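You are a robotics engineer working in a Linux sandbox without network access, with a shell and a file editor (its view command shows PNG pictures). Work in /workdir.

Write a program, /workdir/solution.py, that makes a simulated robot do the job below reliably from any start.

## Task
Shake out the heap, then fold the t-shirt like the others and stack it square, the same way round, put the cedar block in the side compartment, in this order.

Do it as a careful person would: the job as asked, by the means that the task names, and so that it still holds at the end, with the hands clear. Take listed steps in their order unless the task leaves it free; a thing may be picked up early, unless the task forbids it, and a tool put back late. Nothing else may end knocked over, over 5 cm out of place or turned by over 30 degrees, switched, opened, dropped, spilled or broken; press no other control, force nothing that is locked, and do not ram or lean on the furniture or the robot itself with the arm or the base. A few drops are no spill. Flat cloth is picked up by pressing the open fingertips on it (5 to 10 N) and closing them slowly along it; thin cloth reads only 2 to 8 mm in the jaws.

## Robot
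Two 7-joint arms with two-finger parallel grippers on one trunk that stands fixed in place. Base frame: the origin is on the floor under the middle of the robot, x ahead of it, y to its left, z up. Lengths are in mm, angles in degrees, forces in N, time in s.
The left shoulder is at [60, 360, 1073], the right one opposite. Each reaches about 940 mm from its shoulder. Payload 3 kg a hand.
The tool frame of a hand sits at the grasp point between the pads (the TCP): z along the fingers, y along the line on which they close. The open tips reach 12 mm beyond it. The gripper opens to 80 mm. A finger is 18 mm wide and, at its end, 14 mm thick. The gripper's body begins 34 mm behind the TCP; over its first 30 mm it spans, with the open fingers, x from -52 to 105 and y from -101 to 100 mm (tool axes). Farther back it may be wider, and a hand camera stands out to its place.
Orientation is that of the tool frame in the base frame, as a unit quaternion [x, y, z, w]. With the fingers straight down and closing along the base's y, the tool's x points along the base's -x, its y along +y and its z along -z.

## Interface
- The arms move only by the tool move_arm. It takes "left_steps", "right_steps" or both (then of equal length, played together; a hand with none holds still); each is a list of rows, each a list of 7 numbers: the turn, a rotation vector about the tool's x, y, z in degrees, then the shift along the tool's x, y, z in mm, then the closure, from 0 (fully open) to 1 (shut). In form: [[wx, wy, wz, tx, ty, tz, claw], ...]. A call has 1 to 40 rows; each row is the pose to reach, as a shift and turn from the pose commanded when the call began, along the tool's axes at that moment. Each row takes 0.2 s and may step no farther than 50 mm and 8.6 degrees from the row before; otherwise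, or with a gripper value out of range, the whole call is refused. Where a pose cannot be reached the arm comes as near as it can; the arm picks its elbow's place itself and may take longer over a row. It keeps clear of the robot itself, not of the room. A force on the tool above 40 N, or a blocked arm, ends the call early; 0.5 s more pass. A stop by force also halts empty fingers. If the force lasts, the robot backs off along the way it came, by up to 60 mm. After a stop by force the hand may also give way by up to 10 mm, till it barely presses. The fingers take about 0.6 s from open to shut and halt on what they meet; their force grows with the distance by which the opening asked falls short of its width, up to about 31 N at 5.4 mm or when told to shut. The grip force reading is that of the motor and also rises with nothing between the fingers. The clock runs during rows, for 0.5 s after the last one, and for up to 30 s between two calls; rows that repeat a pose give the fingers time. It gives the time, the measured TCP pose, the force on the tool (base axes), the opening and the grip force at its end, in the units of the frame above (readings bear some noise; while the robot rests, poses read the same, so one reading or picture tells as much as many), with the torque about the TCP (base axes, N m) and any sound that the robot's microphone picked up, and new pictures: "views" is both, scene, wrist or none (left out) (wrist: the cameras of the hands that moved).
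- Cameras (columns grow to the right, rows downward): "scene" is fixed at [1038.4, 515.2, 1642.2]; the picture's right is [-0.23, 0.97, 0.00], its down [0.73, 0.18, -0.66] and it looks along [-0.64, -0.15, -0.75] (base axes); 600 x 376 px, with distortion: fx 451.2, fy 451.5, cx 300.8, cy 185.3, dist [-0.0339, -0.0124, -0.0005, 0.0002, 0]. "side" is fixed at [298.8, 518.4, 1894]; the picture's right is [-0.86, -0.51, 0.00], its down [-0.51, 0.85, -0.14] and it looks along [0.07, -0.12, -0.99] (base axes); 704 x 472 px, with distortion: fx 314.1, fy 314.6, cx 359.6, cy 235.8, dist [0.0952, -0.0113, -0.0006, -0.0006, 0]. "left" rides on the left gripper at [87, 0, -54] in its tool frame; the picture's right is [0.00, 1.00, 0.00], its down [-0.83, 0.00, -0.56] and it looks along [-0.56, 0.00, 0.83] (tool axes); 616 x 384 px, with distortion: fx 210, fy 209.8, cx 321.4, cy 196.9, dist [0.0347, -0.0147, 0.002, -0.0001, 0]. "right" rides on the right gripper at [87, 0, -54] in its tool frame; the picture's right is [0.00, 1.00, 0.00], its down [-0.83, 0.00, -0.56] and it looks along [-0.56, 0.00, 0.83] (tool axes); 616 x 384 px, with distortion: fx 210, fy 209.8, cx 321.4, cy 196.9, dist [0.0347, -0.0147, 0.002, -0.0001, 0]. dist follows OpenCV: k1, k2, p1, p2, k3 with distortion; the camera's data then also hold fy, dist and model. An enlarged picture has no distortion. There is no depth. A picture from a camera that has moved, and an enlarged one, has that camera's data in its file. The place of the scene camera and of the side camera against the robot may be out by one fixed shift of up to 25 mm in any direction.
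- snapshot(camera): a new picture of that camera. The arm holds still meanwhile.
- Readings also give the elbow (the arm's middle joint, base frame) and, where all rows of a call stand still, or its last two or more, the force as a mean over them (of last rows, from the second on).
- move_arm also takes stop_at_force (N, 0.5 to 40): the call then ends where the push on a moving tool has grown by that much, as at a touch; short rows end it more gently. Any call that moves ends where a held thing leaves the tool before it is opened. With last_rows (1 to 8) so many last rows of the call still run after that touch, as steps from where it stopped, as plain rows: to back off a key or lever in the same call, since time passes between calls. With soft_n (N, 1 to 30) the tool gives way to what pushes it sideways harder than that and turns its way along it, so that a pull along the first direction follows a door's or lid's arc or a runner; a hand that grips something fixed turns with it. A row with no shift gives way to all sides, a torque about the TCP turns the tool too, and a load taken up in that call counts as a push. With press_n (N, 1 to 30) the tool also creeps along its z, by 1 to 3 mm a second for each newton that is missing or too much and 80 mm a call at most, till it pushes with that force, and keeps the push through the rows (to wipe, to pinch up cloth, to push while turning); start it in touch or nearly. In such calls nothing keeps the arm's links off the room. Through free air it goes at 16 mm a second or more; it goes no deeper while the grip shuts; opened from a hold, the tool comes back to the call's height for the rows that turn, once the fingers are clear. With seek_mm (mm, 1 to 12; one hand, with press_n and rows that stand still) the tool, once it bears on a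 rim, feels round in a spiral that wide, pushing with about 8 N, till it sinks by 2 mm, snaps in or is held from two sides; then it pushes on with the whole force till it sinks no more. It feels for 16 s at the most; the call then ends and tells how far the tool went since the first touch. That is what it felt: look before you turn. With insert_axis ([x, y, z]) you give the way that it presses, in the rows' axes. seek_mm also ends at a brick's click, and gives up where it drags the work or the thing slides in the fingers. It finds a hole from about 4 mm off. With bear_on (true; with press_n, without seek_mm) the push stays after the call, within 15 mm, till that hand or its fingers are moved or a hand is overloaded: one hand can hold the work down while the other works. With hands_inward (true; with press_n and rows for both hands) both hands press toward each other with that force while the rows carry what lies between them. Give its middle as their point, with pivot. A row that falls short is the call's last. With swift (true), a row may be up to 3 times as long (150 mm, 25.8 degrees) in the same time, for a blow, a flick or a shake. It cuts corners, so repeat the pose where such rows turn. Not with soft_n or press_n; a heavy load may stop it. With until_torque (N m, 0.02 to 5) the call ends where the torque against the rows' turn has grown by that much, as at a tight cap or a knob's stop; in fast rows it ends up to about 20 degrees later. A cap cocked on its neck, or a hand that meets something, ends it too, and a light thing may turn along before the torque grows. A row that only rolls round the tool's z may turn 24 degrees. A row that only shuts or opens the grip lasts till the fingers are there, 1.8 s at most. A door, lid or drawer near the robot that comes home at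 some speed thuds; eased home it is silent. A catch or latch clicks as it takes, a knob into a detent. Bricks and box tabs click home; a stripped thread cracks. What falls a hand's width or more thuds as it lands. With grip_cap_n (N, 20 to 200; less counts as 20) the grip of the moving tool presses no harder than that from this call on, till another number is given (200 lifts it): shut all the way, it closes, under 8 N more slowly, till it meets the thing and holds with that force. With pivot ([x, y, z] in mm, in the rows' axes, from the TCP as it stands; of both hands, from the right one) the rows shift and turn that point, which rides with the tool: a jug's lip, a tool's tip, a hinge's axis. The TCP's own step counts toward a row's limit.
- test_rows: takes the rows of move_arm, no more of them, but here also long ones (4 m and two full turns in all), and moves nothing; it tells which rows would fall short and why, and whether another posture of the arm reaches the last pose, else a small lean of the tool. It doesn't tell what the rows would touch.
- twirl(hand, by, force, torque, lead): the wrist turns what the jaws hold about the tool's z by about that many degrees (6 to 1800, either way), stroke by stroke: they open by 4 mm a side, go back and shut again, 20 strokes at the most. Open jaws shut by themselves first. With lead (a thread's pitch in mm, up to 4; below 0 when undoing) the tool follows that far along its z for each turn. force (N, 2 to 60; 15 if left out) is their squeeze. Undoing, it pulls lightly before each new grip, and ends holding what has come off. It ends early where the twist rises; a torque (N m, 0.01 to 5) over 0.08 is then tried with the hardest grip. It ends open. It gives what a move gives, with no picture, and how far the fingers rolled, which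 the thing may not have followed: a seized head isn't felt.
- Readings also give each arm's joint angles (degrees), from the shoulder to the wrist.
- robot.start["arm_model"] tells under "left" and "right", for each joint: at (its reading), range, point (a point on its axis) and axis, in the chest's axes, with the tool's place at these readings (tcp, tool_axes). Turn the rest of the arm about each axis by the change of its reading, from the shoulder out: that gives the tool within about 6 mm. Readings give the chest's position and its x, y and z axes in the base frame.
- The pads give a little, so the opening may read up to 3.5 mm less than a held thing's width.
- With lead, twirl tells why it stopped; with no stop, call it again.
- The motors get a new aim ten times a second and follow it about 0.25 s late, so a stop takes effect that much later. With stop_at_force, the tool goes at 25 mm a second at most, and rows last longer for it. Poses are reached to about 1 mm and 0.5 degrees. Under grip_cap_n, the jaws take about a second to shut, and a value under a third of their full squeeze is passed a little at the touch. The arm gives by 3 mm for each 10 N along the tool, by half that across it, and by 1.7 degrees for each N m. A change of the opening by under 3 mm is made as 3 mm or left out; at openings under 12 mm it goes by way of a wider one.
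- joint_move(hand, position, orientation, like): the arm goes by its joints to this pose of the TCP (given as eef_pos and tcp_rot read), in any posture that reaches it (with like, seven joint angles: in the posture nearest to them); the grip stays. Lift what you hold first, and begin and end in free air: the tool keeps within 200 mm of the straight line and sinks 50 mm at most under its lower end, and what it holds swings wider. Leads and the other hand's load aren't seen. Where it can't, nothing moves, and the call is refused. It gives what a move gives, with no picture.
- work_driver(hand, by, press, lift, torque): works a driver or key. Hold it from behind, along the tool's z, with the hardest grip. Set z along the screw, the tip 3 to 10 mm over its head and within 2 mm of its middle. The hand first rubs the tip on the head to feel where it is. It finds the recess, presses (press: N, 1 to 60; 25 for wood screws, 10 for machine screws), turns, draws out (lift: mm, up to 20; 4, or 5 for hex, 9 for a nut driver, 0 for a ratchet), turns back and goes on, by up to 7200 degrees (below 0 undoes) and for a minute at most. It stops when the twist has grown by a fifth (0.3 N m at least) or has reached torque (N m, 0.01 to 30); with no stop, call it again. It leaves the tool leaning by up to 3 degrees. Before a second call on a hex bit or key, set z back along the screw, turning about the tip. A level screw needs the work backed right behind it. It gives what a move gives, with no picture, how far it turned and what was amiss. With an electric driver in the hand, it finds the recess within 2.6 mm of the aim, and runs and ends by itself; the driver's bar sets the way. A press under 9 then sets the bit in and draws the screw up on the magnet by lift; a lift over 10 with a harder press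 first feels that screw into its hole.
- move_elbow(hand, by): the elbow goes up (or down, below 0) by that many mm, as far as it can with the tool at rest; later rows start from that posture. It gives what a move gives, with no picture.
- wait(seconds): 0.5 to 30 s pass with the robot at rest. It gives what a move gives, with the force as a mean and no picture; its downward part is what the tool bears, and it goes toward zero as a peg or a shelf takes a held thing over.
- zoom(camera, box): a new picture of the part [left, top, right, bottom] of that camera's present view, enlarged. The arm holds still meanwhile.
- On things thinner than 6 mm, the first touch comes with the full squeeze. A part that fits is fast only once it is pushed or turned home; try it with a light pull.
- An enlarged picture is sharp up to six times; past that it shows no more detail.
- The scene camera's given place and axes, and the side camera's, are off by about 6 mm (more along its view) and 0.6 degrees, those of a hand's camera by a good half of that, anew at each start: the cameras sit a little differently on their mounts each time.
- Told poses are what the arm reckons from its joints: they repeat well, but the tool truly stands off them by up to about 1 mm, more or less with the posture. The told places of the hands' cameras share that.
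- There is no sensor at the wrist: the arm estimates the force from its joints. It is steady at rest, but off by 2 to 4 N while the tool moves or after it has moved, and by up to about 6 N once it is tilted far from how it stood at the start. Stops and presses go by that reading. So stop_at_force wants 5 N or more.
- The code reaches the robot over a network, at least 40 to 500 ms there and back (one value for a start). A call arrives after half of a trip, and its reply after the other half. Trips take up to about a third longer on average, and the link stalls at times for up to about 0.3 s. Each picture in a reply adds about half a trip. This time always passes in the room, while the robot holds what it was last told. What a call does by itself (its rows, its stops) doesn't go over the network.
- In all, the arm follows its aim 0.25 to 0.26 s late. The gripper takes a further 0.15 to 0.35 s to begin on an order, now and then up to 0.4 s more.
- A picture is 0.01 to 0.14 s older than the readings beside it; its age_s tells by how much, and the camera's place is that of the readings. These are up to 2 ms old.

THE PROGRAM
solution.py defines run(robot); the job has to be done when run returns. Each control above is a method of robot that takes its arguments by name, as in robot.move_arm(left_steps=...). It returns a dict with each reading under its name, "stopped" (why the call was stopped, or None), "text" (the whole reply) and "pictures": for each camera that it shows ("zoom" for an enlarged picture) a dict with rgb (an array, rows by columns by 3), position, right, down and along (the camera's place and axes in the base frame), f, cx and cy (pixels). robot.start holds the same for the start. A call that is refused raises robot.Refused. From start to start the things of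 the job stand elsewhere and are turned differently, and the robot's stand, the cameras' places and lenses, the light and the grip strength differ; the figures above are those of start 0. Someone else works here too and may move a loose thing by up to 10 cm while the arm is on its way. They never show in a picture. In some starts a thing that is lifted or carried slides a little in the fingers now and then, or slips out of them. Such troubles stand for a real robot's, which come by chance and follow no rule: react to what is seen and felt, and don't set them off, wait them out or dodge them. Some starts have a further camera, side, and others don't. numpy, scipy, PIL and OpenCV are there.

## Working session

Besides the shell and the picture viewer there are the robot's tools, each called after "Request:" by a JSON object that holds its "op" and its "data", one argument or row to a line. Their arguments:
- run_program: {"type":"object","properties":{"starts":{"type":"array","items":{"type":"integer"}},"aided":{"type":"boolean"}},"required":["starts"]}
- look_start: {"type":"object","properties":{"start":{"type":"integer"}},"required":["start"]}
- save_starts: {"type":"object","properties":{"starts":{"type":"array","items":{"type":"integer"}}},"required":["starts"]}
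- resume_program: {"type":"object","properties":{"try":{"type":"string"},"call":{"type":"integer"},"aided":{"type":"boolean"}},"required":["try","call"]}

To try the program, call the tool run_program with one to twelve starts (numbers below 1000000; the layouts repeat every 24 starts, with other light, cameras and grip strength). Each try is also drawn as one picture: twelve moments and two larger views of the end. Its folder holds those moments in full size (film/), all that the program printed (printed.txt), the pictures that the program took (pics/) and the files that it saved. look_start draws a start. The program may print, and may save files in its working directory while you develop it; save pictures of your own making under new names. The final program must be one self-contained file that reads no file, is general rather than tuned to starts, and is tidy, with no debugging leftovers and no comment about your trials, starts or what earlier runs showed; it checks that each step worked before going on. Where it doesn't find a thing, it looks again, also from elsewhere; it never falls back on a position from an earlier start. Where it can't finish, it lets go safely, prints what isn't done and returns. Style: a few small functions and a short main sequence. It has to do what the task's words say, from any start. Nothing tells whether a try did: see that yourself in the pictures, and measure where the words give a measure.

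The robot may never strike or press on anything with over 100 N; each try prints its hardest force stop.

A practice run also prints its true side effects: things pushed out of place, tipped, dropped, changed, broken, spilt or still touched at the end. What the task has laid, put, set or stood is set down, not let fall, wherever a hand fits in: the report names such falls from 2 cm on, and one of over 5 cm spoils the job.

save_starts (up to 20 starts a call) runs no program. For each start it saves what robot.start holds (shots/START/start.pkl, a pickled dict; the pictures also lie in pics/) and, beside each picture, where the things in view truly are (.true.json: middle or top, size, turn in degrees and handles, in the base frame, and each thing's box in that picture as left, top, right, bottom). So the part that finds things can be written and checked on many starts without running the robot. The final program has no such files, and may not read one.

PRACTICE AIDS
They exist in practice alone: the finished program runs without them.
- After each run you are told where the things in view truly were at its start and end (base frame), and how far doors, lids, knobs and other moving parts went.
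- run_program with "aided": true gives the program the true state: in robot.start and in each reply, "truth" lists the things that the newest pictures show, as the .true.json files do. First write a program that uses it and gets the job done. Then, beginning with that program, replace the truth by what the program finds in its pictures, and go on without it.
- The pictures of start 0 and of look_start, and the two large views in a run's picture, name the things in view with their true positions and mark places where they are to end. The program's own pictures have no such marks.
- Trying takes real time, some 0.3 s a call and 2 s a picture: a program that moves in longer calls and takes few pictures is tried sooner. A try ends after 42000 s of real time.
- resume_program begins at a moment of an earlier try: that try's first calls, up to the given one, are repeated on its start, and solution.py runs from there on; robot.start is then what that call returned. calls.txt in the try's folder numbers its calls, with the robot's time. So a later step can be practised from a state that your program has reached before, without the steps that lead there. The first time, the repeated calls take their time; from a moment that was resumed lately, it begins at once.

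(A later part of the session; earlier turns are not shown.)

```bash
cd /workdir && cat dev/see.py
```

```text
# ---------------------------------------------------------------- seeing

def project(picture, points):
    """Pixel places of points in a picture; far outside it for those behind the camera."""
    ray = np.asarray(points, float) - picture["position"]
    depth = np.maximum(ray @ picture["along"], 1e-3)
    x, y = ray @ picture["right"] / depth, ray @ picture["down"] / depth
    k1, k2, p1, p2 = picture.get("dist", (0, 0, 0, 0))[:4]
    r = np.minimum(x * x + y * y, 3.2)
    gain = 1 + k1 * r + k2 * r * r
    x, y = x * gain + 2 * p1 * x * y + p2 * (r + 2 * x * x), y * gain + p1 * (r + 2 * y * y) + 2 * p2 * x * y
    return np.stack([picture["cx"] + picture["f"] * x, picture["cy"] + picture.get("fy", picture["f"]) * y], -1)


class Plan:
    """A picture seen square from above, on a level plane: columns run along x, rows along y."""

    def __init__(self, picture, centre, half_size, cell=2.0):
        counts = np.int32(np.ones(2) * half_size / cell)
        self.cell = cell
        self.xy = centre[:2] + cell * np.stack(np.meshgrid(*(np.arange(-n, n + 1) for n in counts)), -1)
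        pixels = project(picture, np.dstack([self.xy, np.full(self.xy.shape[:2], centre[2])])).astype(np.float32)
        self.seen = ((pixels > 1) & (pixels < np.array(picture["rgb"].shape[1::-1]) - 2)).all(-1)
        self.rgb = np.float32(cv2.remap(picture["rgb"], pixels, None, cv2.INTER_LINEAR, borderMode=cv2.BORDER_REPLICATE))
        red, green, blue = np.moveaxis(cv2.GaussianBlur(self.rgb, (0, 0), 0.8) + 6, -1, 0)
        self.tint = np.log(green * green / (red * blue))
        self.yellow = self.seen & (self.tint > 0.28) & (red >= green) & (red > 40)
        self.red = self.seen & (self.tint < -0.25) & (red > 1.45 * green)
        self.wood = (self.seen & (abs(self.tint - 0.04) < 0.22) & (red > 55) & (green > 1.02 * blue)
                     & (red > 1.08 * green) & (red < 2 * green))

    def shade(self, scale):
        """Brightness against the surroundings within so many mm."""
        log = np.log(self.rgb.mean(-1) + 6)
        return np.clip(log - cv2.GaussianBlur(log, (0, 0), scale / self.cell), -0.2, 0.2) * self.seen

    def edges(self):
        """How sharply the colour changes, as a share of itself in a mm."""
        log = cv2.GaussianBlur(np.log(self.rgb + 12), (0, 0), 0.7)
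        return np.hypot(*np.gradient(log, axis=(0, 1))).max(-1) / self.cell

    def value(self, image, points):
        cells = (points - self.xy[0, 0]) / self.cell
        return ndimage.map_coordinates(image, [cells[..., 1], cells[..., 0]], order=1, mode="nearest")

    def mean(self, image, pattern, reach, angle):
        """The mean of an image round each cell, weighed by pattern(ahead, leftward), which reaches so many mm."""
        cells = int(reach / self.cell)
        offsets = np.stack(np.meshgrid(*[np.arange(-cells, cells + 1) * self.cell] * 2), -1)
        weights = np.float32(pattern(offsets @ way(angle), offsets @ way(angle + 90)))
        return cv2.filter2D(np.float32(image), -1, weights / np.abs(weights).sum(), borderType=cv2.BORDER_CONSTANT)

    def match(self, score, angles, allowed):
        """The highest of the images score(angle) on the allowed cells, and its site."""
        best = (-np.inf, np.zeros(3))
        for angle in angles:
            scores = np.where(allowed, score(angle), -np.inf)
            at = np.unravel_index(np.argmax(scores), scores.shape)
            if scores[at] > best[0]:
                best = (scores[at], np.array([*self.xy[at], angle]))
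        return best


def largest(mask, trim=1):
    """The largest patch of a mask, without specks."""
    labels, _ = ndimage.label(ndimage.binary_opening(mask, iterations=trim))
    return labels == 1 + np.argmax(np.bincount(labels.ravel(), minlength=2)[1:])


def convex_hull(mask):
    if not mask.any():
        raise Failure("the table is not to be seen")
    return cv2.fillConvexPoly(np.zeros(mask.shape, np.uint8), cv2.convexHull(cv2.findNonZero(np.uint8(mask))), 1) > 0


def bare_wood(plan):
    """Where a picture shows bare table top: smooth wood that is brighter and warmer than the floor."""
    red, wood = plan.rgb[..., 0], plan.wood & (plan.edges() < 0.017)
    if wood.any():
        wood = ndimage.binary_opening(wood & (red > 0.6 * np.percentile(red[wood], 80)), iterations=2)
    labels, _ = ndimage.label(wood)
    size = np.bincount(labels.ravel())
    warmth = np.bincount(labels.ravel(), (wood * (red - plan.rgb[..., 2])).ravel()) / size
    return wood & (warmth > 0.62 * warmth[size > 2000].max())[labels]


def distance_inside(mask, cell):
    return (ndimage.distance_transform_edt(mask) - ndimage.distance_transform_edt(~mask)) * cell


def oblong(points, angle):
    """The site, length and width of the smallest rectangle round points, lengthwise near a heading."""
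    middle, size, turn = cv2.minAreaRect(np.float32(points))
    quarters = round((angle - turn) / 90)
    return np.array([*middle, turn + 90 * quarters]), size[quarters % 2], size[1 - quarters % 2]


def stripe(distance, width):
    """Weights for a stripe against its two sides."""
    return (1 - (distance / width) ** 2) * np.exp(-(distance / width) ** 2 / 2)


def collar_pattern(ahead, aside):
    """The darker, ribbed band of the front neckline, about the middle of the neck."""
    slope = 104 * aside / 56 ** 2
    return -stripe((ahead + 50 - 52 * (aside / 56) ** 2) / np.hypot(1, slope), 7) * (ahead < -14)


def shirt_pattern(ahead, aside):
    """The body of a flat shirt, collar ahead, against its surroundings; the sleeves may lie anyhow."""
    top = 205 - 0.27 * abs(abs(aside) - 57)
    out = np.max([abs(aside) - 150, -200 - ahead, ahead - top], 0)
    sleeve = (abs(aside) > 150) & (ahead > 35) & (ahead < top)
    return np.where(out < 0, 1, np.where(sleeve, 0.1, -1.5 * (out < 45)))


def tray_pattern(ahead, aside):
    """The tray's bright rim and the wall of its side compartment, which lies ahead."""
    return (stripe(np.maximum(abs(ahead), abs(aside)) - TRAY_WALL, 4)
            + stripe(ahead - 2 * COMPARTMENT + TRAY_WALL, 4) * (abs(aside) < 135))


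class Cloth:
    """The shirt as a picture shows it round a place."""

    def __init__(self, picture, centre, size):
        self.plan = plan = Plan(picture, centre, size, 1.5)
        self.mask = ndimage.binary_fill_holes(largest(plan.yellow, 3))
        if self.mask.sum() < 900:
            raise Failure("the shirt is not where it was")
        edge = max(cv2.findContours(np.uint8(self.mask), cv2.RETR_EXTERNAL, cv2.CHAIN_APPROX_NONE)[0], key=len)[:, 0]
        self.points, self.outline = plan.xy[self.mask], plan.xy[edge[:, 1], edge[:, 0]]

    def inside(self, point, size=28):
        """A place for the fingers just inside a point of the outline."""
        return self.points[norm(self.points - point) < size].mean(0)

    def neck(self, near):
        """The site between the two peaks of the collar, heading out of the notch that they flank."""
        hull, sites = np.sort(cv2.convexHull(np.float32(self.outline), returnPoints=False).ravel()), []
        for first, last in zip(hull, np.roll(hull, -1)):
            bay = np.roll(self.outline, -first, 0)[:(last - first) % len(self.outline) + 1]
            site = np.array([*(bay[0] + bay[-1]) / 2, heading(bay[-1] - bay[0]) + 90])
            if 65 < norm(bay[-1] - bay[0]) < 140 and spots_of(site, bay)[0].min() < -6 and norm(site[:2] - near) < 75:
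                sites.append(site)
        if not sites:
            raise Failure("the collar does not show")
        return min(sites, key=lambda site: norm(site[:2] - near))

    def edges(self, site, stations):
        """How far to the right and left the shirt reaches at some distances ahead of a site."""
        ahead, aside = spots_of(site, self.points)
        bands = [aside[abs(ahead - station) < 8] for station in stations]
        return np.array([np.percentile(band, (1, 99)) if len(band) else (0, 0) for band in bands])


def front_band(picture, neck):
    """How plainly the deep, dark neckline of a shirt's front shows behind the neck."""
    plan = Plan(picture, above(neck, 6), 120, 1.5)
    log = np.log(plan.rgb.mean(-1) + 6)
    dark = cv2.GaussianBlur(log, (0, 0), 2.7) - cv2.GaussianBlur(log, (0, 0), 0.8)
    arc = way(np.arange(-60, 61, 3))
    scores = [max(np.median(plan.value(dark, places(neck, arc * (-depth, width) + (0, shift))))
               for width in (40, 45, 50, 55) for shift in (-6, 0, 6)) for depth in range(24, 72, 2)]
    note("band", np.int32(1000 * np.array(scores)))
    return max(scores[3:])


def find_collar(picture, near, angles, colour="yellow"):
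    """How plainly a front neckline shows near a point, and its site."""
    plan = Plan(picture, near, 130, 1.5)
    image = plan.shade(15) * ndimage.binary_erosion(ndimage.binary_closing(getattr(plan, colour), iterations=3), iterations=4)
    return plan.match(lambda a: plan.mean(image, collar_pattern, 80, a), angles, norm(plan.xy - near[:2]) < 40)


def find_flat_shirt(picture, near):
    """How well a flat shirt fits what lies round a point, from -1 to 1, and its site."""
    plan = Plan(picture, near, 420, 5)
    image = np.where(largest(plan.yellow), 1, -1)
    return plan.match(lambda a: plan.mean(image, shirt_pattern, 320, a), range(0, 360, 3), norm(plan.xy - near[:2]) < 120)


def find_tray(picture, near, angles):
    """The tray's site, heading for its side compartment."""
    plan = Plan(picture, above(near, TRAY_HEIGHT), 340)
    image = plan.shade(12)
    for _ in range(2):
        score, site = plan.match(lambda a: plan.mean(image, tray_pattern, 230, a), angles, norm(plan.xy - near[:2]) < 150)
        angles = site[2] + np.arange(-2, 2.1, 0.5)
    note("tray", round(score, 3), site)
    if score < 0.06:
        raise Failure("the tray is not where it was")
    return site


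def find_pile(picture, tray):
    """The site of the pile's top shirt, heading for its collar."""
    plan = Plan(picture, above(tray, PILE_HEIGHT - 6), 240, 1.5)
    points = plan.xy[largest(plan.red, 3)]
    if len(points) < 9000:
        raise Failure("the pile is not on the tray")
    ends = [oblong(points, tray[2] + turn)[0] for turn in (90, -90)]
    return max(ends, key=lambda end: find_collar(picture, above(place(end, 92), PILE_HEIGHT - 6), [end[2]], "red")[0])


def find_block(plan, allowed, angles):
    """How much like the block the likest thing is, and its site: a reddish, wooden oblong with an edge all round."""
    edge, redness = np.minimum(plan.edges() * 25, 1), np.clip(-plan.tint, -0.2, 0.15)

    def score(angle):
        def mean(image, zone):
            return plan.mean(image, lambda a, b: zone(a, b, np.maximum(abs(a) - BLOCK[0] / 2, abs(b) - BLOCK[1] / 2)), 55, angle)
        sides = [mean(edge, lambda a, b, out: np.exp(-(out / 2.5) ** 2) * (norm(np.dstack([(a - x) / 30, (b - y) / 14])) < 1))
                 for x, y in ((45, 0), (-45, 0), (0, 17), (0, -17))]
        return ((np.min(sides, 0) + np.mean(sides, 0)) / 2 - 2 * mean(edge + ~plan.wood, lambda a, b, out: out < -6)
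                + 3 * (mean(redness, lambda a, b, out: out < -3) - mean(redness, lambda a, b, out: abs(out - 9) < 5)))
    return plan.match(score, angles, allowed & (ndimage.distance_transform_edt(plan.wood) * plan.cell > 9))
```

```bash
cd /workdir && sed -n 1,420p dev/job.py
```

```text
# ---------------------------------------------------------------- the table

class Bench:
    """What is known of the table and the things on it, and the arms that work there."""

    def __init__(self, arms):
        self.arms = arms
        self.rest = {h: viewing(h, above((640, 400 * SIDE[h]), 0), 480, 0) for h in HANDS}
        self.pictures = []
        self.survey(self.rest)
        self.survey({"left": pose(self.rest["left"][:3], 85, 5 * way(85)), "right": viewing("right", above((680, 0), 0), 480, 0)})
        pile = self.patch("red")
        hand = nearest_hand(pile)
        self.rest[hand] = viewing(hand, above(pile, 0), 440)
        self.survey(self.rest)
        pile = self.patch("red")
        picture = arms.photo(hand, above(pile, TRAY_HEIGHT), 260)
        self.home = self.tray = find_tray(picture, pile, range(0, 360, 3))
        pile = find_pile(picture, self.tray)
        self.pile_spot, self.pile_turn = np.ravel(spots_of(self.tray, pile[None, :2])), wrap(pile[2] - self.tray[2])
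        self.shirt, self.shoulder = self.patch("yellow"), None
        self.block = self.likeliest_block()
        self.map_room()
        note("bench", self.home, pile, self.shirt, self.block)

    def survey(self, poses):
        """Take a picture from each pose and work out anew where the table top lies and where it is bare."""
        self.arms.move({h: [q] for h, q in poses.items()}, step=100)
        self.pictures += [self.arms.photo(h) for h in poses]
        self.plans = [Plan(picture, above((500, 100), 0), (700, 1200), 4) for picture in self.pictures]
        self.plan = self.plans[0]
        self.near = np.minimum(*(radius(h, self.plan.xy) for h in HANDS)) < 950
        bare = np.any([bare_wood(plan) for plan in self.plans], 0)
        heap = max((largest(plan.yellow & self.near, 6) for plan in self.plans), key=np.sum)
        labels, _ = ndimage.label(bare)
        overlap = np.bincount(labels[bare & convex_hull(largest(bare) | heap)], minlength=labels.max() + 1)
        self.bare = bare & ((overlap > 0.2 * np.bincount(labels.ravel())) | (overlap > 1000))[labels]
        self.top = convex_hull(self.bare)
        self.inland = distance_inside(self.top, self.plan.cell)

    def patch(self, colour):
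        """The middle of the largest patch of a colour on the table within reach."""
        patches = [largest(getattr(plan, colour) & self.near & (self.inland > -100), 6) for plan in self.plans]
        patches = [self.plan.xy[p].mean(0) for p in patches if p.sum() > max(0.6 * max(map(np.sum, patches)), 600)]
        if not patches:
            raise Failure(f"no {colour} shirt is to be seen")
        return np.median(patches, 0)

    def likeliest_block(self):
        finds = []
        for picture in self.pictures:
            plan = Plan(picture, above((600, 100), BLOCK[2]), (400, 800), 3.5)
            allowed = (self.depth(plan.xy) > 10) & (norm(plan.xy - picture["position"][:2]) < 550)
            finds.append(find_block(plan, allowed & (outside(self.tray, (-165, 165), (-165, 165), plan.xy) > 0), range(0, 180, 10)))
        note("blocks", *[(round(float(s), 2), site) for s, site in finds])
        return max(finds, key=lambda find: sum(max(s, 0) for s, site in finds if norm(site[:2] - find[1][:2]) < 25) + find[0])[1]

    def map_room(self):
        """How far each place is from the things that stay; the heap and the tray do not count."""
        xy = self.plan.xy
        heap = np.sum([plan.yellow for plan in self.plans], 0) >= 0.5 * np.maximum(np.sum([plan.seen for plan in self.plans], 0), 1)
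        heap = ndimage.binary_dilation(largest(heap & (norm(xy - self.shirt) < 250)), iterations=6)
        taken = (self.inland > 12) & ~self.bare & ~heap & (outside(self.home, (-150, 150), (-150, 150), xy) > 30)
        taken = ndimage.binary_opening(taken) | (outside(self.block, (-35, 35), (-17, 17), xy) < 4)
        self.clear = distance_inside(~taken, self.plan.cell)

    def depth(self, points):
        """How far points lie inside the table's edge."""
        return self.plan.value(self.inland, points)

    def room(self, points, tray=True):
        """How far points lie from other things; an overlap counts fourfold."""
        room = self.plan.value(self.clear, points)
        if tray:
            room = np.minimum(room, outside(self.home, (-150, 150), (-150, 150), points))
        return np.minimum(room, 4 * room)

    def pile(self, tray):
        return np.concatenate([place(tray, *self.pile_spot), tray[..., 2:] + self.pile_turn], -1)

    def withdraw(self, hand):
        if not self.arms.holds(hand) and norm(self.arms[hand][:3] - self.rest[hand][:3]) > 20:
            self.arms.go(hand, self.rest[hand])

    def look(self, point, size, height, hand=None):
        """An enlarged picture of a circle round a point, from above."""
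        hand = hand or min(HANDS, key=lambda h: norm(self.rest[h][:2] - point[:2]))
        self.withdraw(OTHER[hand])
        with suppress(Failure):
            self.arms.go(hand, viewing(hand, above(point, height), max(300, 1.7 * size)))
        return self.arms.photo(hand, above(point, height), size)


def nearest_hand(point):
    return min(HANDS, key=lambda h: radius(h, point))


# ---------------------------------------------------------------- choosing where to work

def best_sites(margins, count=1):
    """The sites that keep all of margins(*sites) widest."""
    random = np.random.default_rng(0)
    sites = random.uniform([250, -800, -180], [950, 900, 180], (4000 * count ** 2, count, 3))
    for spread in 0.8 ** np.arange(16):
        narrowest = np.array([m.reshape(len(sites), -1).min(1) for m in margins(*sites.swapaxes(0, 1))])
        order = np.argsort(np.logaddexp.reduce(-narrowest / 12, 0))[:80]
        best, margin = sites[order[0]], narrowest[:, order[0]]
        sites = np.vstack([sites[order], np.repeat(sites[order], 12, 0) + random.normal(size=(960, count, 3)) * spread * [60, 60, 20]])
    note("site", best.ravel(), np.round(margin).astype(int))
    return best


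def reach(hand, points, limit, least=380):
    return np.minimum(limit - radius(hand, points), radius(hand, points) - least)


def apart(left, right):
    """How far each of two hands at these points keeps to its own side of the other's arm."""
    margins = []
    for hand, own, other in (("left", left, right), ("right", right, left)):
        out, offset = unit(own - SHOULDER[hand][:2]), other - own
        margins.append(SIDE[hand] * (offset[..., 0] * out[..., 1] - offset[..., 1] * out[..., 0])
                       + np.maximum((offset * out).sum(-1), 0))
    return np.minimum(*margins)


def plan_trail(bench, holder, taker, hang, low):
    """Where one hand can draw the shirt out, for a hand to take its trailing tip."""
    run = hang - low + 30

    def margins(site):
        tip, end = places(site, [(10, 0), (50 if low > 100 else 130, 0)]), place(site, run)
        yield from (reach(holder, site[..., :2], 900), reach(holder, end, 900 if low > 100 else 855), reach(taker, tip, 810))
        yield from (bench.room(places(site, grid((-20, run), (-70, 70)))), bench.depth(tip) - 50)
        yield bench.depth(end) + (60 if low > 100 else -30)
        yield norm(places(site, [(0, 0), (run, 0)]) - bench.rest[OTHER[holder]][:2]) - 260
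        if low > 100:
            yield apart(tip[..., 0, :], end) - 120
    return best_sites(margins)[0]


def plan_spread(bench, side, gap, run, cloth, pinches):
    """Where both hands can lay the shirt down along a site, the left one on the given side of it."""
    def margins(site):
        tracks = {h: places(site, [(0, side * SIDE[h] * gap / 2), (run, side * SIDE[h] * gap / 2)]) for h in HANDS}
        yield from (reach(h, tracks[h], np.array([915, 900 if run < 300 else 865])) for h in HANDS)
        yield from (apart(*tracks.values()) - 120, bench.room(places(site, cloth)), bench.depth(places(site, cloth)) + 60)
        for hand, spot in pinches.items():
            yield from (reach(hand, place(site, *spot), 810), bench.depth(place(site, *spot)) - 35)
    return best_sites(margins)[0]


def tray_margins(bench, tray, strip):
    """The margins of a site for the tray: a free way there, firm support, and the pile within reach of both hands."""
    points = places(tray, grid(*TRAY_AREA))
    for share in (0, 0.25, 0.5, 0.75):
        on_its_way = points + share * (places(bench.home, grid(*TRAY_AREA)) - points)
        yield np.minimum(bench.room(on_its_way, tray=False), 2 * outside(strip, *STRIP_AREA, on_its_way))
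    yield 2 * outside(tray, *TRAY_AREA, places(strip, grid(*STRIP_AREA)))
    yield from (3 * (bench.depth(tray[..., :2]) - 68), 3 * (62 - abs(wrap(tray[..., 2] - bench.home[2]))))
    yield reach(nearest_hand(bench.home), place(tray, TRAY_WALL), 780, 320)
    laying = {h: places(bench.pile(tray), [(-83, SIDE[h] * LIFT_GAP / 2), (118, SIDE[h] * LIFT_GAP / 2)]) for h in HANDS}
    yield from (reach(h, laying[h], np.array([900, 925])) for h in HANDS)
    yield apart(*laying.values()) - 30


def plan_strip(bench):
    """Where to fold the strip, so that the tray can come near enough to take it."""
    def margins(strip, tray):
        points = places(strip, grid(*STRIP_AREA))
        yield from (bench.room(points), (bench.depth(points) + 110) / 2.5)
        yield 2 * (bench.depth(places(strip, [(0, -55), (0, 55), (200, -55), (200, 55)])) - 25)
        folding = {h: places(strip, [(195 * SIDE[h], 85), (195 * SIDE[h], -110)]) for h in HANDS}
        lifting = {h: place(strip, 0, 103 * SIDE[h]) for h in HANDS}
        for h in HANDS:
            yield from (reach(h, folding[h], np.array([870, 922]), 330), 1.5 * reach(h, lifting[h], 795))
        yield from (apart(*folding.values()) - 90, apart(*lifting.values()) - 60)
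        yield from tray_margins(bench, tray, strip)
    return best_sites(margins, 2)


# ---------------------------------------------------------------- handling cloth

def pinch(arms, poses):
    """Press the open fingertips on cloth and close them along it."""
    for hand, q in poses.items():
        arms.go(hand, shifted(q, -130 * rotation(q)[:, 2]))
    for push, least in ((8, 1.5), (10, 1.5), (10, 0.6)):
        arms.move({h: [q] for h, q in poses.items()}, step=35)
        start = min(q[6] for q in poses.values())
        claws = [start, *np.linspace(start, SHUT, round(11 - 10 * start)), SHUT]
        arms.play({h: [shifted(arms[h], (*way(q[3]) * 0.6 * (row % 2), 0), claw) for row, claw in enumerate(claws)]
                   for h, q in poses.items()}, press_n=push)
        poses = {h: q for h, q in poses.items() if not arms.holds(h, least)}
        if not poses:
            return
        arms.grip(poses, start)
        arms.move({h: [shifted(q, (0, 0, 15))] for h, q in poses.items()})
    raise Failure("the fingers caught no cloth")


def check_hold(arms, hands):
    if not all(arms.holds(h) for h in hands):
        raise Failure("the shirt slipped from the fingers")


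def shake(arms, hands):
    arms.move({h: [shifted(arms[h], (0, 0, -90 * low)) for low in (1, 1, 0, 0) * 2] for h in hands}, step=100)
    check_hold(arms, hands)


def held_line(arms):
    """The middle between the hands, the heading from the right one to the left one, and their distance."""
    left, right = arms["left"][:3], arms["right"][:3]
    return (left + right)[:2] / 2, heading(left - right), norm(left - right)


def carry(arms, stops, across, gap, floor=0, tilt=0, **options):
    """Move both hands through (middle, height) stops, a gap apart along the heading `across`."""
    here, now, _ = held_line(arms)
    turn = wrap(across - now)
    height = (arms["left"][2] + arms["right"][2]) / 2 - TABLE
    shares = np.linspace(0, 1, int(abs(turn) / 20) + 2)[1:]
    stops = ([(here + s * (stops[0][0] - here), height + s * (stops[0][1] - height), s * turn) for s in shares]
             + [(middle, height, turn) for middle, height in stops[1:]])
    goals = {h: [] for h in HANDS}
    for middle, height, turned in stops:
        outward = {h: SIDE[h] * way(now + turned) for h in HANDS}
        for _ in range(3):
            points = {h: above(middle + outward[h] * gap / 2, height) for h in HANDS}
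            poses = {h: reaching(h, points[h], arms[h][3] + turned, floor, -tilt * outward[h]) for h in HANDS}
            middle = middle + sum(poses[h][:2] - points[h][:2] for h in HANDS)
        for h in HANDS:
            goals[h].append(poses[h])
    arms.move(goals, **options)
    check_hold(arms, HANDS)


def hang_out(arms, middle, across, height, longest):
    """Raise what both hands hold, bring it over a place, pull it taut and shake it. Returns the hands' gap."""
    here, now, gap = held_line(arms)
    gap = min(gap, longest - 40)
    carry(arms, [(here, height)], now, gap - 10)
    carry(arms, [(middle, height)], across, gap - 10)
    carry(arms, [(middle, height)], across, longest, stop_at_force=5)
    note("taut", round(gap), round(held_line(arms)[2]))
    gap = held_line(arms)[2] - 10
    carry(arms, [(middle, height)], across, gap)
    shake(arms, HANDS)
    return gap


def lay_down(arms, site, side, longest, hang, low):
    """Shake the shirt between both hands and lay it down along a site, its lower edge first."""
    across = site[2] + 90 * side
    gap = hang_out(arms, place(site, (hang - low) / 2), across, hang + 105, longest)
    carry(arms, [(site[:2], hang + 10)] + [(site[:2], hang)] * 2 + [(place(site, hang - low), low)], across, gap - 5, step=35)


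def trail(arms, hand, site, hang, low):
    """Lift the shirt with one hand, shake it, and draw it out along a site so that its lowest tip trails."""
    start, end = site[:2], place(site, hang - low + 30)
    arms.move({hand: [reaching(hand, above(arms[hand], 570), arms[hand][3])]})
    shake(arms, [hand])
    yaw = azimuth(hand, start)
    arms.move({hand: [reaching(hand, above(start, height), yaw) for height in (540, hang, hang)]})
    arms.move({hand: [reaching(hand, above(end, low), yaw)]}, step=35)
    check_hold(arms, [hand])


def take_edge(bench, hand, near, outward, lane=200):
    """Pinch the shirt just inside its outermost point along a heading, within a lane through a point."""
    cloth = Cloth(bench.look(near, 200, 8, hand), above(near, 8), 300)
    bench.shirt = cloth.points.mean(0)
    ahead, aside = spots_of(np.array([*near, outward]), cloth.outline)
    point = cloth.inside(cloth.outline[np.argmax(ahead - 2 * np.maximum(abs(aside) - lane, 0))], 32)
    note("tip", hand, point)
    out = azimuth(hand, point)
    pinch(bench.arms, {hand: gripping(hand, above(point, 24), out + 90, out)})


def grab_shirt(bench):
    """Take hold of the shirt by the shoulder if that is known, else by its middle. Returns the hand and the drop."""
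    arms = bench.arms
    for _ in range(4):
        level = 25 + PILE_HEIGHT * (norm(bench.shirt - bench.tray[:2]) < 130)
        near = bench.shirt if bench.shoulder is None else bench.shoulder
        hand = "right" if radius("right", near) < 800 else nearest_hand(near)
        points = Cloth(bench.look(bench.shirt, 300, level, hand), above(bench.shirt, level), 420).points
        before, bench.shirt = bench.shirt, points.mean(0)
        if norm(before - bench.shirt) > 150:
            continue
        wish, bench.shoulder = bench.shirt if bench.shoulder is None else bench.shoulder, None
        point = points[np.argmin(norm(points - wish) + 5 * np.maximum(radius(hand, points) - 805, 0)
                                 + 5 * np.maximum(25 - bench.depth(points), 0))]
        out = azimuth(hand, point)
        q = shifted(gripping(hand, above(point, level + 17), out + 90, out), claw=OPEN)
        arms.go(hand, shifted(q, (0, 0, 100)))
        arms.move({hand: [shifted(q, (0, 0, 40))]})
        arms.move({hand: [q]}, stop_at_force=8)
        arms.grip([hand], SHUT)
        if not arms.holds(hand, 1.5):
            arms.grip([hand], PINCH)
            pinch(arms, {hand: shifted(arms[hand], (0, 0, -10))})
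        return hand, min(norm(points - point).max() + 170 + 2 * norm(wish - bench.shirt), 500)
    raise Failure("the shirt does not stay where it is seen")


# ---------------------------------------------------------------- the steps of the job

def take_corner(bench):
    """Shake the shirt, lay it down again, and take its lowest tip with the right hand."""
    hand, hang = grab_shirt(bench)
    site = plan_trail(bench, hand, "right", hang, 30)
    bench.withdraw(OTHER[hand])
    trail(bench.arms, hand, site, hang, 30)
    bench.arms.let_go([hand])
    bench.shirt = place(site, hang / 2)
    take_edge(bench, "right", place(site, 110), site[2] + 180)


def spread(bench):
    """From a hem corner in the right hand, go by the far sleeve to the near shoulder, and lay the shirt flat."""
    arms = bench.arms
    site = plan_trail(bench, "right", "left", 500, 210)
    bench.withdraw("left")
    trail(arms, "right", site, 500, 210)
    take_edge(bench, "left", place(site, 50), site[2] + 180)

    site = plan_spread(bench, 1, 480, 200, grid((10, 120), (-110, 90)) + grid((120, 210), (-130, 220)), {"left": (45, 30)})
    lay_down(arms, site, 1, 510, 325, 125)
    arms.let_go(["left"])
    take_edge(bench, "left", place(site, 80, 25), site[2] + 180, lane=8)

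    site = plan_spread(bench, -1, 385, 350, grid((50, 350), (-205, 200)) + grid((0, 50), (-190, -50)),
                       {"left": (285, -190), "right": (285, 175)})
    lay_down(arms, site, -1, 430, 372, 22)
    arms.let_go(HANDS)
    bench.shirt = place(site, 195)


def inspect_flat(bench):
    """Check that the shirt lies flat, front up. Returns the ends of the line along which its near side is to fold."""
    picture = bench.look(bench.shirt, 300, 6, "left")
    cloth = Cloth(picture, above(bench.shirt, 6), 400)
    fit, site = find_flat_shirt(picture, above(bench.shirt, 6))
    note("flat", round(fit, 2), site)
    neck = cloth.neck(place(site, 205))
    neck[2] = site[2] + wrap(neck[2] - site[2]) / 2
    bench.last = neck  # dev
    front_up = front_band(bench.arms.photo("left", above(place(neck, -30), 6), 110), neck) > 0.03 or DEV_UP
    bench.shoulder = place(neck, -40, -105 if front_up else 105)
    ahead, aside = spots_of(site, cloth.outline)
    far, near = (cloth.outline[np.argmax(side * aside - 1.3 * ahead)] for side in (-1, 1))
    note("neck", neck, far, near, round(norm(far - near)), round(norm((far + near) / 2 - neck[:2])))
    if fit < 0.72 or not 260 < norm(far - near) < 335:
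        raise Failure("the shirt does not lie flat")
    if not front_up or not 0 < wrap(site[2]) < 180:
        raise Failure("the shirt lies the wrong way round")
    seam = cloth.outline[spots_of(neck, cloth.outline)[1] > 0]
    return {"left": cloth.inside(seam[np.argmin(abs(norm(seam - neck[:2]) - 96))], 32),
            "right": cloth.inside(cloth.outline[np.argmin(norm(cloth.outline - near - 0.2 * (far - near)))], 32) + 10 * way(site[2])}


def fold_sides(bench, ends, strip):
    """Lift the flat shirt along a line beside the collar, and lay it down with both sides folded under."""
    arms, along = bench.arms, heading(ends["left"] - ends["right"])
    turn = wrap(strip[2] - along)
    note("ends", ends)
    pinch(arms, {h: gripping(h, above(ends[h], 24), along + 90, azimuth(h, ends[h]) - 45 * SIDE[h] - turn / 2) for h in HANDS})
    gap = hang_out(arms, strip[:2], strip[2], 440, 420)
    stops = [(315 - 1.5 * STRIP_WIDTH, 345)] * 3 + [(-20 - STRIP_WIDTH / 2, STRIP_WIDTH + 10), (STRIP_WIDTH / 2 - 5, 20)]
    carry(arms, [(place(strip, 0, aside), height) for aside, height in stops], strip[2], gap - 5, step=30)
    arms.let_go(HANDS)
    bench.shirt, bench.shoulder = strip[:2], place(strip, 170, -55)


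def inspect_strip(bench, strip):
    """Check the strip. Returns the site of its last fold, heading for the collar."""
    cloth = Cloth(bench.look(place(strip, 25), 250, 12), above(strip, 12), 330)
    site, _, _ = oblong(cloth.points[spots_of(strip, cloth.points)[0] > -60], strip[2])
    neck = np.array([*place(site, spots_of(site, cloth.points)[0].max()), site[2]])
    try:  # dev
        neck = cloth.neck(neck[:2])
    except Failure:
        note("NO NECK")
    fold = np.array([*place(np.array([*neck[:2], site[2]]), -FOLD_LINE), site[2]])
    fold[:2] = place(fold, 0, cloth.edges(fold, [0]).mean())
    fold[2] += wrap(heading(neck[:2] - fold[:2]) - site[2]) / 2
    edges = cloth.edges(fold, [-150, -100, -50, 0, 50, 100, 140, 175])
    note("strip", fold, "neck", np.ravel(spots_of(fold, neck[None, :2])), round(wrap(neck[2] - fold[2])), np.round(edges.T).astype(int).tolist())
    return fold


def slide_tray(bench, goal, slack):
    """Take the tray by the outer wall of its side compartment and slide it to a site."""
    arms, hand = bench.arms, nearest_hand(bench.home)
    for attempt in range(4):
        picture = bench.look(bench.tray, 250, TRAY_HEIGHT, hand)
        bench.tray = tray = find_tray(picture, bench.tray, bench.tray[2] + np.arange(-45, 46, 3))
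        turn = wrap(goal[2] - tray[2])
        if norm(tray[:2] - goal[:2]) < slack and abs(turn) < slack / 3:
            return picture
        if attempt == 3:
            raise Failure("the tray does not go where it is pushed")
        walls = [above(place(site, TRAY_WALL), 21) for site in (tray, goal)]
        start = gripping(hand, walls[0], tray[2], azimuth(hand, walls[0]) - 45 * SIDE[hand] - turn / 2, twist=0)
        end = gripping(hand, walls[1], goal[2], start[3] + turn, twist=0)
        for q, site in ((start, tray), (end, goal)):
            q[4:6] -= 12 * way(site[2])
        arms.go(hand, shifted(start, (0, 0, 110)))
        arms.move({hand: [shifted(start, (0, 0, 25))]})
        if not arms.move({hand: [start]}, stop_at_force=10):
            arms.grip([hand], SHUT)
        if arms.holds(hand):
            arms.move({hand: [shifted(end, claw=SHUT)]}, step=25)
            bench.tray = goal
        arms.let_go([hand])
```

```bash
cd /workdir && sed -n '421,$p' dev/job.py; cat dev/dbg.py
```

```text
def fold_onto_pile(bench, fold, pile):
    """Lift the strip by its middle, all layers together, and lay it on the pile with the hem half underneath."""
    arms, top = bench.arms, PILE_HEIGHT + FOLD_LINE
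    pinch(arms, {h: shifted(gripping(h, above(place(fold, 0, SIDE[h] * LIFT_GAP / 2), 30), fold[2], fold[2] - 90 * SIDE[h],
                                     10, range(LIFT_TILT, 24, 3)), claw=WIDE) for h in HANDS})
    here, now, gap = held_line(arms)
    carry(arms, [(here, 100)], now, gap + 3, tilt=LIFT_TILT, step=25)
    carry(arms, [(here, top + 30)], now, gap + 3, tilt=LIFT_TILT, step=30)
    carry(arms, [(place(pile, 118), top + 25)] * 3, pile[2] + 90, gap + 3, tilt=LIFT_TILT, step=30)
    carry(arms, [(place(pile, 118), top + 5)] * 2 + [(place(pile, -83), PILE_HEIGHT + 30)], pile[2] + 90, gap + 3,
          TRAY_HEIGHT, LIFT_TILT, step=25)
    arms.let_go(HANDS)
    bench.shirt = pile[:2]


def inspect_stack(bench, pile):
    level = PILE_HEIGHT + 14
    cloth = Cloth(bench.look(pile, 190, level), above(pile, level), 260)
    site, length, width = oblong(cloth.points, pile[2])
    ahead, aside = spots_of(pile, cloth.points)
    note("stack", np.round([ahead.min(), ahead.max(), aside.min(), aside.max()]), round(length), round(width), round(wrap(site[2] - pile[2])),
         "fill", round(len(cloth.points) * 2.25 / length / width, 2), np.round(cloth.edges(pile, [-90, -45, 0, 45, 80]).T).astype(int).tolist())
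    with suppress(Failure):
        neck = cloth.neck(place(pile, 110))
        note("collar", np.ravel(spots_of(pile, neck[None, :2])), wrap(neck[2] - pile[2]))


def locate_block(bench, hand, height, yaw=None):
    """The block's site from one look at where it was."""
    near = above(bench.block, BLOCK[2])
    bench.arms.go(hand, viewing(hand, near, height, yaw))
    plan = Plan(bench.arms.photo(hand, near, 0.5 * height), near, 0.6 * height, 1.5)
    score, site = find_block(plan, bench.depth(plan.xy) > 0, range(0, 180, 3))
    note("block", round(score, 2), site)
    if score < 0.3:
        raise Failure("the block is not where it was")
    return site


def block_poses(hand, block, goal, floor):
    """Poses that take the block by its ends and set it down, leaning alike: away from the right of the goal site."""
    for tilt in (-18, 18):
        with suppress(Failure):
            yaw = goal[2] + 90 * np.sign(tilt)
            end = gripping(hand, above(goal, floor + 17), goal[2], yaw, 0, [tilt])
            start = gripping(hand, above(block, 19), block[2], end[3], 0, [tilt])
            if abs(wrap(end[3] - yaw)) < 1:
                return shifted(start, claw=OPEN), shifted(end, claw=SHUT)
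    raise Failure("the block is out of reach")


def move_block(bench, hand, goal, floor):
    """Carry the block to a site. Two looks from opposite sides cancel the camera's error."""
    arms = bench.arms
    yaw = block_poses(hand, bench.block, goal, floor)[0][3]
    opposite = min(yaw - 180, yaw + 180, key=lambda y: abs(feasible_yaw(hand, bench.block, y) - y))
    first, second = (locate_block(bench, hand, 210, y) for y in (opposite, yaw))
    if norm(first[:2] - second[:2]) > 20:
        raise Failure("the block has moved")
    bench.block = second + np.array([*(first - second)[:2], wrap(first[2] - second[2], 180)]) / 2
    start, end = block_poses(hand, bench.block, goal, floor)
    arms.move({hand: [shifted(start, (0, 0, 70)), shifted(start, (0, 0, 20))]})
    if arms.move({hand: [start]}, stop_at_force=7):
        raise Failure("a finger came down on the block")
    arms.grip([hand], SHUT)
    if abs(arms.opening(hand) - BLOCK[0]) > 5:
        raise Failure("the block is not between the fingers")
    arms.move({hand: [shifted(start, (0, 0, 42), SHUT), shifted(end, (0, 0, 44 - floor)), shifted(end, (0, 0, 28))]})
    arms.move({hand: [end]}, stop_at_force=6)
    if arms[hand][2] > end[2] + 9:
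        raise Failure("the block met something on its way down")


def block_route(bench):
    """The hand, goal and floor height for the block's next move: into the compartment, or else nearer to it."""
    goals = sorted((np.array([*place(bench.tray, COMPARTMENT + 3, aside), bench.tray[2] + 90]) for aside in (-60, 60)),
                   key=lambda site: norm(site[:2]))
    for hand in sorted(HANDS, key=lambda h: radius(h, goals[0])):
        with suppress(Failure):
            block_poses(hand, bench.block, goals[0], TRAY_FLOOR)
            return hand, goals[0], TRAY_FLOOR
    goal = best_sites(lambda site: [bench.room(site[..., :2]) - 60, bench.depth(site[..., :2]) - 50,
                                    *(reach(h, site[..., :2], 760) for h in HANDS)])[0]
    hand = nearest_hand(bench.block)
    return hand, np.array([*goal[:2], azimuth(hand, goal) + 90]), 0


def stow_block(bench):
    arms = bench.arms
    for _ in range(8):
        hand, goal, floor = block_route(bench)
        bench.withdraw(OTHER[hand])
        before = bench.block
        try:
            bench.block = locate_block(bench, hand, 320)
        except Failure:
            bench.pictures = []
            bench.survey(bench.rest)
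            bench.block = bench.likeliest_block()
            continue
        if outside(bench.tray, (COMPARTMENT - 18, COMPARTMENT + 18), (-115, 115), bench.block[None, :2])[0] < 0:
            return
        if norm(bench.block[:2] - before[:2]) < 30:
            try:
                move_block(bench, hand, goal, floor)
            except Failure as failure:
                note("FAIL", failure)
            if arms.claw[hand] == SHUT:
                bench.block = np.array([*arms[hand][:2], arms[hand][3] + 90])
            arms.grip([hand], OPEN)
            arms.move({hand: [shifted(arms[hand], (0, 0, 130))]})
    raise Failure("the block would not go into the side compartment")


DEV_UP = True


def run(robot):
    global STRIP_WIDTH, LIFT_GAP, WIDE, DEV_UP
    robot = Spy(robot)  # dev
    STRIP_WIDTH, LIFT_GAP, WIDE = VARIANTS.get(START, (180, 106, 0.15))
    try:
        bench = Bench(Arms(robot))
        strip, tray = plan_strip(bench)
        take_corner(bench)
        spread(bench)
        if START in SWAP:
            with suppress(Failure): inspect_flat(bench)
            bench.shoulder = place(bench.last, -40, 105)
            take_corner(bench)
            spread(bench)
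            inspect_flat(bench)
            return
        fold_sides(bench, inspect_flat(bench), strip)
        fold = inspect_strip(bench, strip)
        tray = best_sites(lambda tray: tray_margins(bench, tray, fold))[0]
        pile = find_pile(slide_tray(bench, tray, 15), bench.tray)
        fold_onto_pile(bench, fold, pile)
        inspect_stack(bench, pile)
        slide_tray(bench, bench.home, 15)
        stow_block(bench)
        for hand in HANDS:
            bench.withdraw(hand)
    except Exception:
        note(traceback.format_exc())


SWAP = (134,)
VARIANTS = {126: (180, 120, .3), 139: (186, 100, .15), 125: (174, 106, .15), 130: (186, 120, .15), 135: (174, 100, .3)}


# ---------------------------------------------------------------- development aids
import os, pickle, time, traceback
np.set_printoptions(precision=1, suppress=True, linewidth=200)
LOG = open('log.txt', 'a')
def note(*a):
    LOG.write(' '.join(str(x) for x in a).replace('np.float32','').replace('np.float64','').replace('array','') + '\n'); LOG.flush()
try: START = int(os.getcwd().split('start')[-1].split('_')[0])
except ValueError: START = -1
FILM = True
class Spy:
    def __init__(s, robot):
        s.r = robot; s.start = robot.start; s.Refused = robot.Refused; s.n = 0; s.truth = {}; s.t0 = time.time()
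    def __getattr__(s, name):
        def call(**k):
            s.n += 1
            rows = k.get('left_steps') or k.get('right_steps') or []
            if name == 'move_arm' and FILM and len(rows) > 2 and 'press_n' not in k and any(k.get(h + '_steps', [[0]])[0][-1] == 1 for h in HANDS): k['views'] = 'scene'
            r = getattr(s.r, name)(**k)
            for t in r.get('truth') or []: s.truth[t['name']] = t
            if r.get('pictures'):
                if 'views' not in k: pickle.dump({k2: v for k2, v in r.items()}, open(f'{s.n:03d}_{k.get("camera", "m")}{"z" if name == "zoom" else ""}.pkl', 'wb'))
                t = next((t for t in r.get('truth') or [] if t['name'] == 'yellow t-shirt'), None)
                note(f'  #{s.n} {name} {k.get("camera")}', *([np.int32(t['own_corners']).tolist(), np.int32(t['neck']), t['lies_open'], t['top_z']] if t else []))
            if 'left_eef_pos' in r:
                rows = len(k.get('left_steps') or k.get('right_steps') or [])
                note(f'  #{s.n} t={r["time"]} ({time.time() - s.t0:.0f}) {rows or name}', *[f'{h[0].upper()}{np.round(r[h + "_eef_pos"]).astype(int)} F{np.round(r[h + "_ft_force"]).astype(int)} o{r[h + "_opening"]} j{np.round(r[h + "_joint angles"]).astype(int)}' for h in HANDS if h + '_steps' in k or k.get('hand') == h], (r['stopped'] or '')[:110], *[l[:160] for l in r['text'].splitlines() if 'short' in l or 'thud' in l or 'sound' in l])
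            return r
        return call
```

```bash
cd /workdir && ls runs | tail -20 && cat dev/kin.py && cat tmp/cl.py && tail -32 runs/016_start128/log.txt | cut -c1-260
```

```text
014_start111
014_start112
014_start118
014_start96
014_start97
014_start98
014_start99
015_start1
016_start120
016_start121
016_start122
016_start124
016_start125
016_start126
016_start128
016_start130
016_start131
016_start134
016_start135
016_start139
class Kin:
    def __init__(s,start,h):
        m=start['arm_model'][h]; c=np.array(start['chest position'])
        s.at=np.radians(m['at']); s.rng=np.radians(m['range']); s.pt=np.array(m['point'])+c
        s.ax=np.array([unit(a) for a in m['axis']]); s.tcp=np.array(m['tcp'])+c; s.R=np.array(m['tool_axes']).T
    def fk(s,q):
        R=np.eye(3); t=np.zeros(3); P=[];A=[]
        for a,p,d in zip(s.ax,s.pt,q-s.at):
            P.append(R@p+t); A.append(R@a)
            Q=cv2.Rodrigues(a*d)[0]; t=t+R@(p-Q@p); R=R@Q
        P=np.array(P);A=np.array(A); x=R@s.tcp+t
        return x,R@s.R,np.vstack([np.cross(A,x-P).T,A.T*200]),P
    def ik(s,p,R,q=None,it=60):
        q=s.at.copy() if q is None else q.copy()
        lo,hi=s.rng[:,0]+.03,s.rng[:,1]-.03
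        for i in range(it):
            x,Q,J,_=s.fk(q)
            e=np.r_[p-x,200*cv2.Rodrigues(R@Q.T)[0].ravel()]
            n=np.linalg.norm(e)
            if n<.5: break
            e*=min(1,80/n)
            w=np.ones(7)
            for k in range(2):
                Jw=J*w; dq=Jw.T@np.linalg.solve(Jw@Jw.T+400*np.eye(6),e)*w
                w=np.where((q+dq<lo)|(q+dq>hi),0.02,w)
            q=np.clip(q+dq,lo,hi)
        return q,n
# link distances of logged two-arm states
from lib import *
exec(open('dev/kin.py').read())
st=pickle.load(open('shots/1/start.pkl','rb')); K={h:Kin(st,h) for h in HANDS}
def chain(h,j):
    x,R,_,P=K[h].fk(np.radians(j)); f=R[:,2]
    pts={'base':(P[0]-[0,0,330],P[0]),'upper':(P[1],P[2]),'elb':(P[2],P[3]),'fore':(P[3],P[4]),'wrist':(P[4],x-207*f),'neck':(x-250*f,x-100*f),'palm':(x-60*f-80*R[:,1],x-60*f+80*R[:,1])}
    return {k:np.linspace(a,b,12) for k,(a,b) in pts.items()}
def dists(jl,jr):
    A,B=chain('left',jl),chain('right',jr)
    return sorted((round(norm(A[a][:,None]-B[b][None]).min()),a,b) for a in A for b in B)
if __name__=='__main__':
  for f in sorted(glob.glob('runs/01[456]_*/log.txt')):
    J={}; rows=[]
    for l in open(f):
        ms=re.findall(r'([LR])\[[^\]]*\] F\[[^\]]*\] o[\d.]+ j\[([^\]]*)\]',l)
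        for h,j in ms: J[h]=np.array(j.split(),float)
        if ms and len(J)==2:
            d=[x for x in dists(J['L'],J['R']) if not (x[1] in('palm','neck') and x[2] in('palm','neck'))]
            tag='BLOCK' if 'other arm' in l else 'short' if 'out of reach' in l else ''
            rows.append((d[0][0],l.split()[0],tag,d[:3],int(J['L'][2]),int(J['R'][2])))
    for r in rows:
        if r[2] or r==min(rows): print(f[5:-8],*r)
  #84 t=224.2 (6370) 4 L[625 719 912] F[0 2 0] o39.9 j[-28  29  -4 104 -12  41 -22] 
  #85 t=225.4 (6373) 2 L[626 721 826] F[0 2 1] o39.9 j[-27  38  -5 104 -14  33 -20] 
  #86 t=227.2 (6377) 1 L[626 720 800] F[-1  2  1] o39.9 j[-27  41  -5 103 -14  31 -19] 
  #87 t=228.6 (6382) 1 L[625 720 800] F[0 2 1] o8.0 j[-28  41  -4 103 -13  31 -20] 
  #88 move_arm None [[438, -361, 781], [520, -397, 782], [534, -67, 781], [617, -66, 796]] [603  12 782] 0.54 815.0
  #88 t=233.2 (6400) 19 L[431 304 800] F[ 5 16 21] o8.4 j[ 19  11 -14 157 -48  12  30] 
  #89 t=235.6 (6407) 1 L[429 304 800] F[-1  2  2] o24.1 j[ 19  11 -13 158 -47  12  29] 
  #90 t=237.7 (6413) 4 L[426 290 923] F[0 1 0] o79.8 j[ 21 -15  -8 161 -26  35  12] 
  #91 t=239.3 (6417) 4 L[ 546  446 1146] F[-1  1  1] o79.8 j[ 13   2 -23 103   1  96   0] 
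  #92 zoom left [[438, -361, 781], [520, -397, 782], [534, -67, 781], [617, -66, 796]] [603  12 782] 0.54 815.0
tray 0.128 [ 484.   440.4 -112.7]
  #93 t=243.6 (6430) 8 L[ 453 -150  935] F[0 1 0] o67.9 j[ 50  21   3 114 -15  34  45] 
  #94 t=247.9 (6440) joint_move R[ 612 -209  936] F[2 1 2] o79.4 j[  -2   20   17  111    2   61 -147] 
  #95 t=249.5 (6445) 1 R[ 612 -209  936] F[2 1 2] o67.5 j[  -3   20   17  112    2   61 -148] 
  #96 t=252.4 (6469) 4 L[ 482 -164  812] F[-1  1  1] o67.9 j[ 51  39   0 107 -18  24  47] R[ 582 -198  811] F[ 0  2 -1] o67.5 j[   9   29    6  119    8   44 -151] 
  #97 t=258.2 (6617) 12 L[ 485 -166  799] F[0 2 4] o5.9 j[ 51  41   0 106 -19  23  47] R[ 580 -198  799] F[1 1 4] o7.3 j[  10   30    6  119    7   42 -150] stopped in row 10 (left hand): the held thing left the tool; the commanded pose is now the measured one
  #98 move_arm None [[449, -349, 782], [543, -376, 782], [529, -78, 781], [617, -94, 795]] [610 -16 782] 0.48 816.0
  #98 t=259.4 (6651) 4 L[ 484 -166  804] F[-1  0  1] o4.2 j[ 51  40   0 106 -18  23  47] R[ 580 -196  804] F[0 0 0] o6.6 j[   9   30    7  119    7   43 -150] stopped in row 2 (left hand): the arm was blocked (arm near the other arm); the commanded pose is now
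Traceback (most recent call last):
  File "solution.py", line 1091, in run
    fold_onto_pile(bench, fold, pile)
    ~~~~~~~~~~~~~~^^^^^^^^^^^^^^^^^^^
  File "solution.py", line 960, in fold_onto_pile
    carry(arms, [(here, 100)], now, gap + 3, tilt=LIFT_TILT, step=25)
    ~~~~~^^^^^^^^^^^^^^^^^^^^^^^^^^^^^^^^^^^^^^^^^^^^^^^^^^^^^^^^^^^^
  File "solution.py", line 768, in carry
    arms.move(goals, **options)
    ~~~~~~~~~^^^^^^^^^^^^^^^^^^
  File "solution.py", line 242, in move
    raise Failure(stopped)
<run_path>.Failure: stopped in row 2 (left hand): the arm was blocked (arm near the other arm); the commanded pose is now the measured one
```

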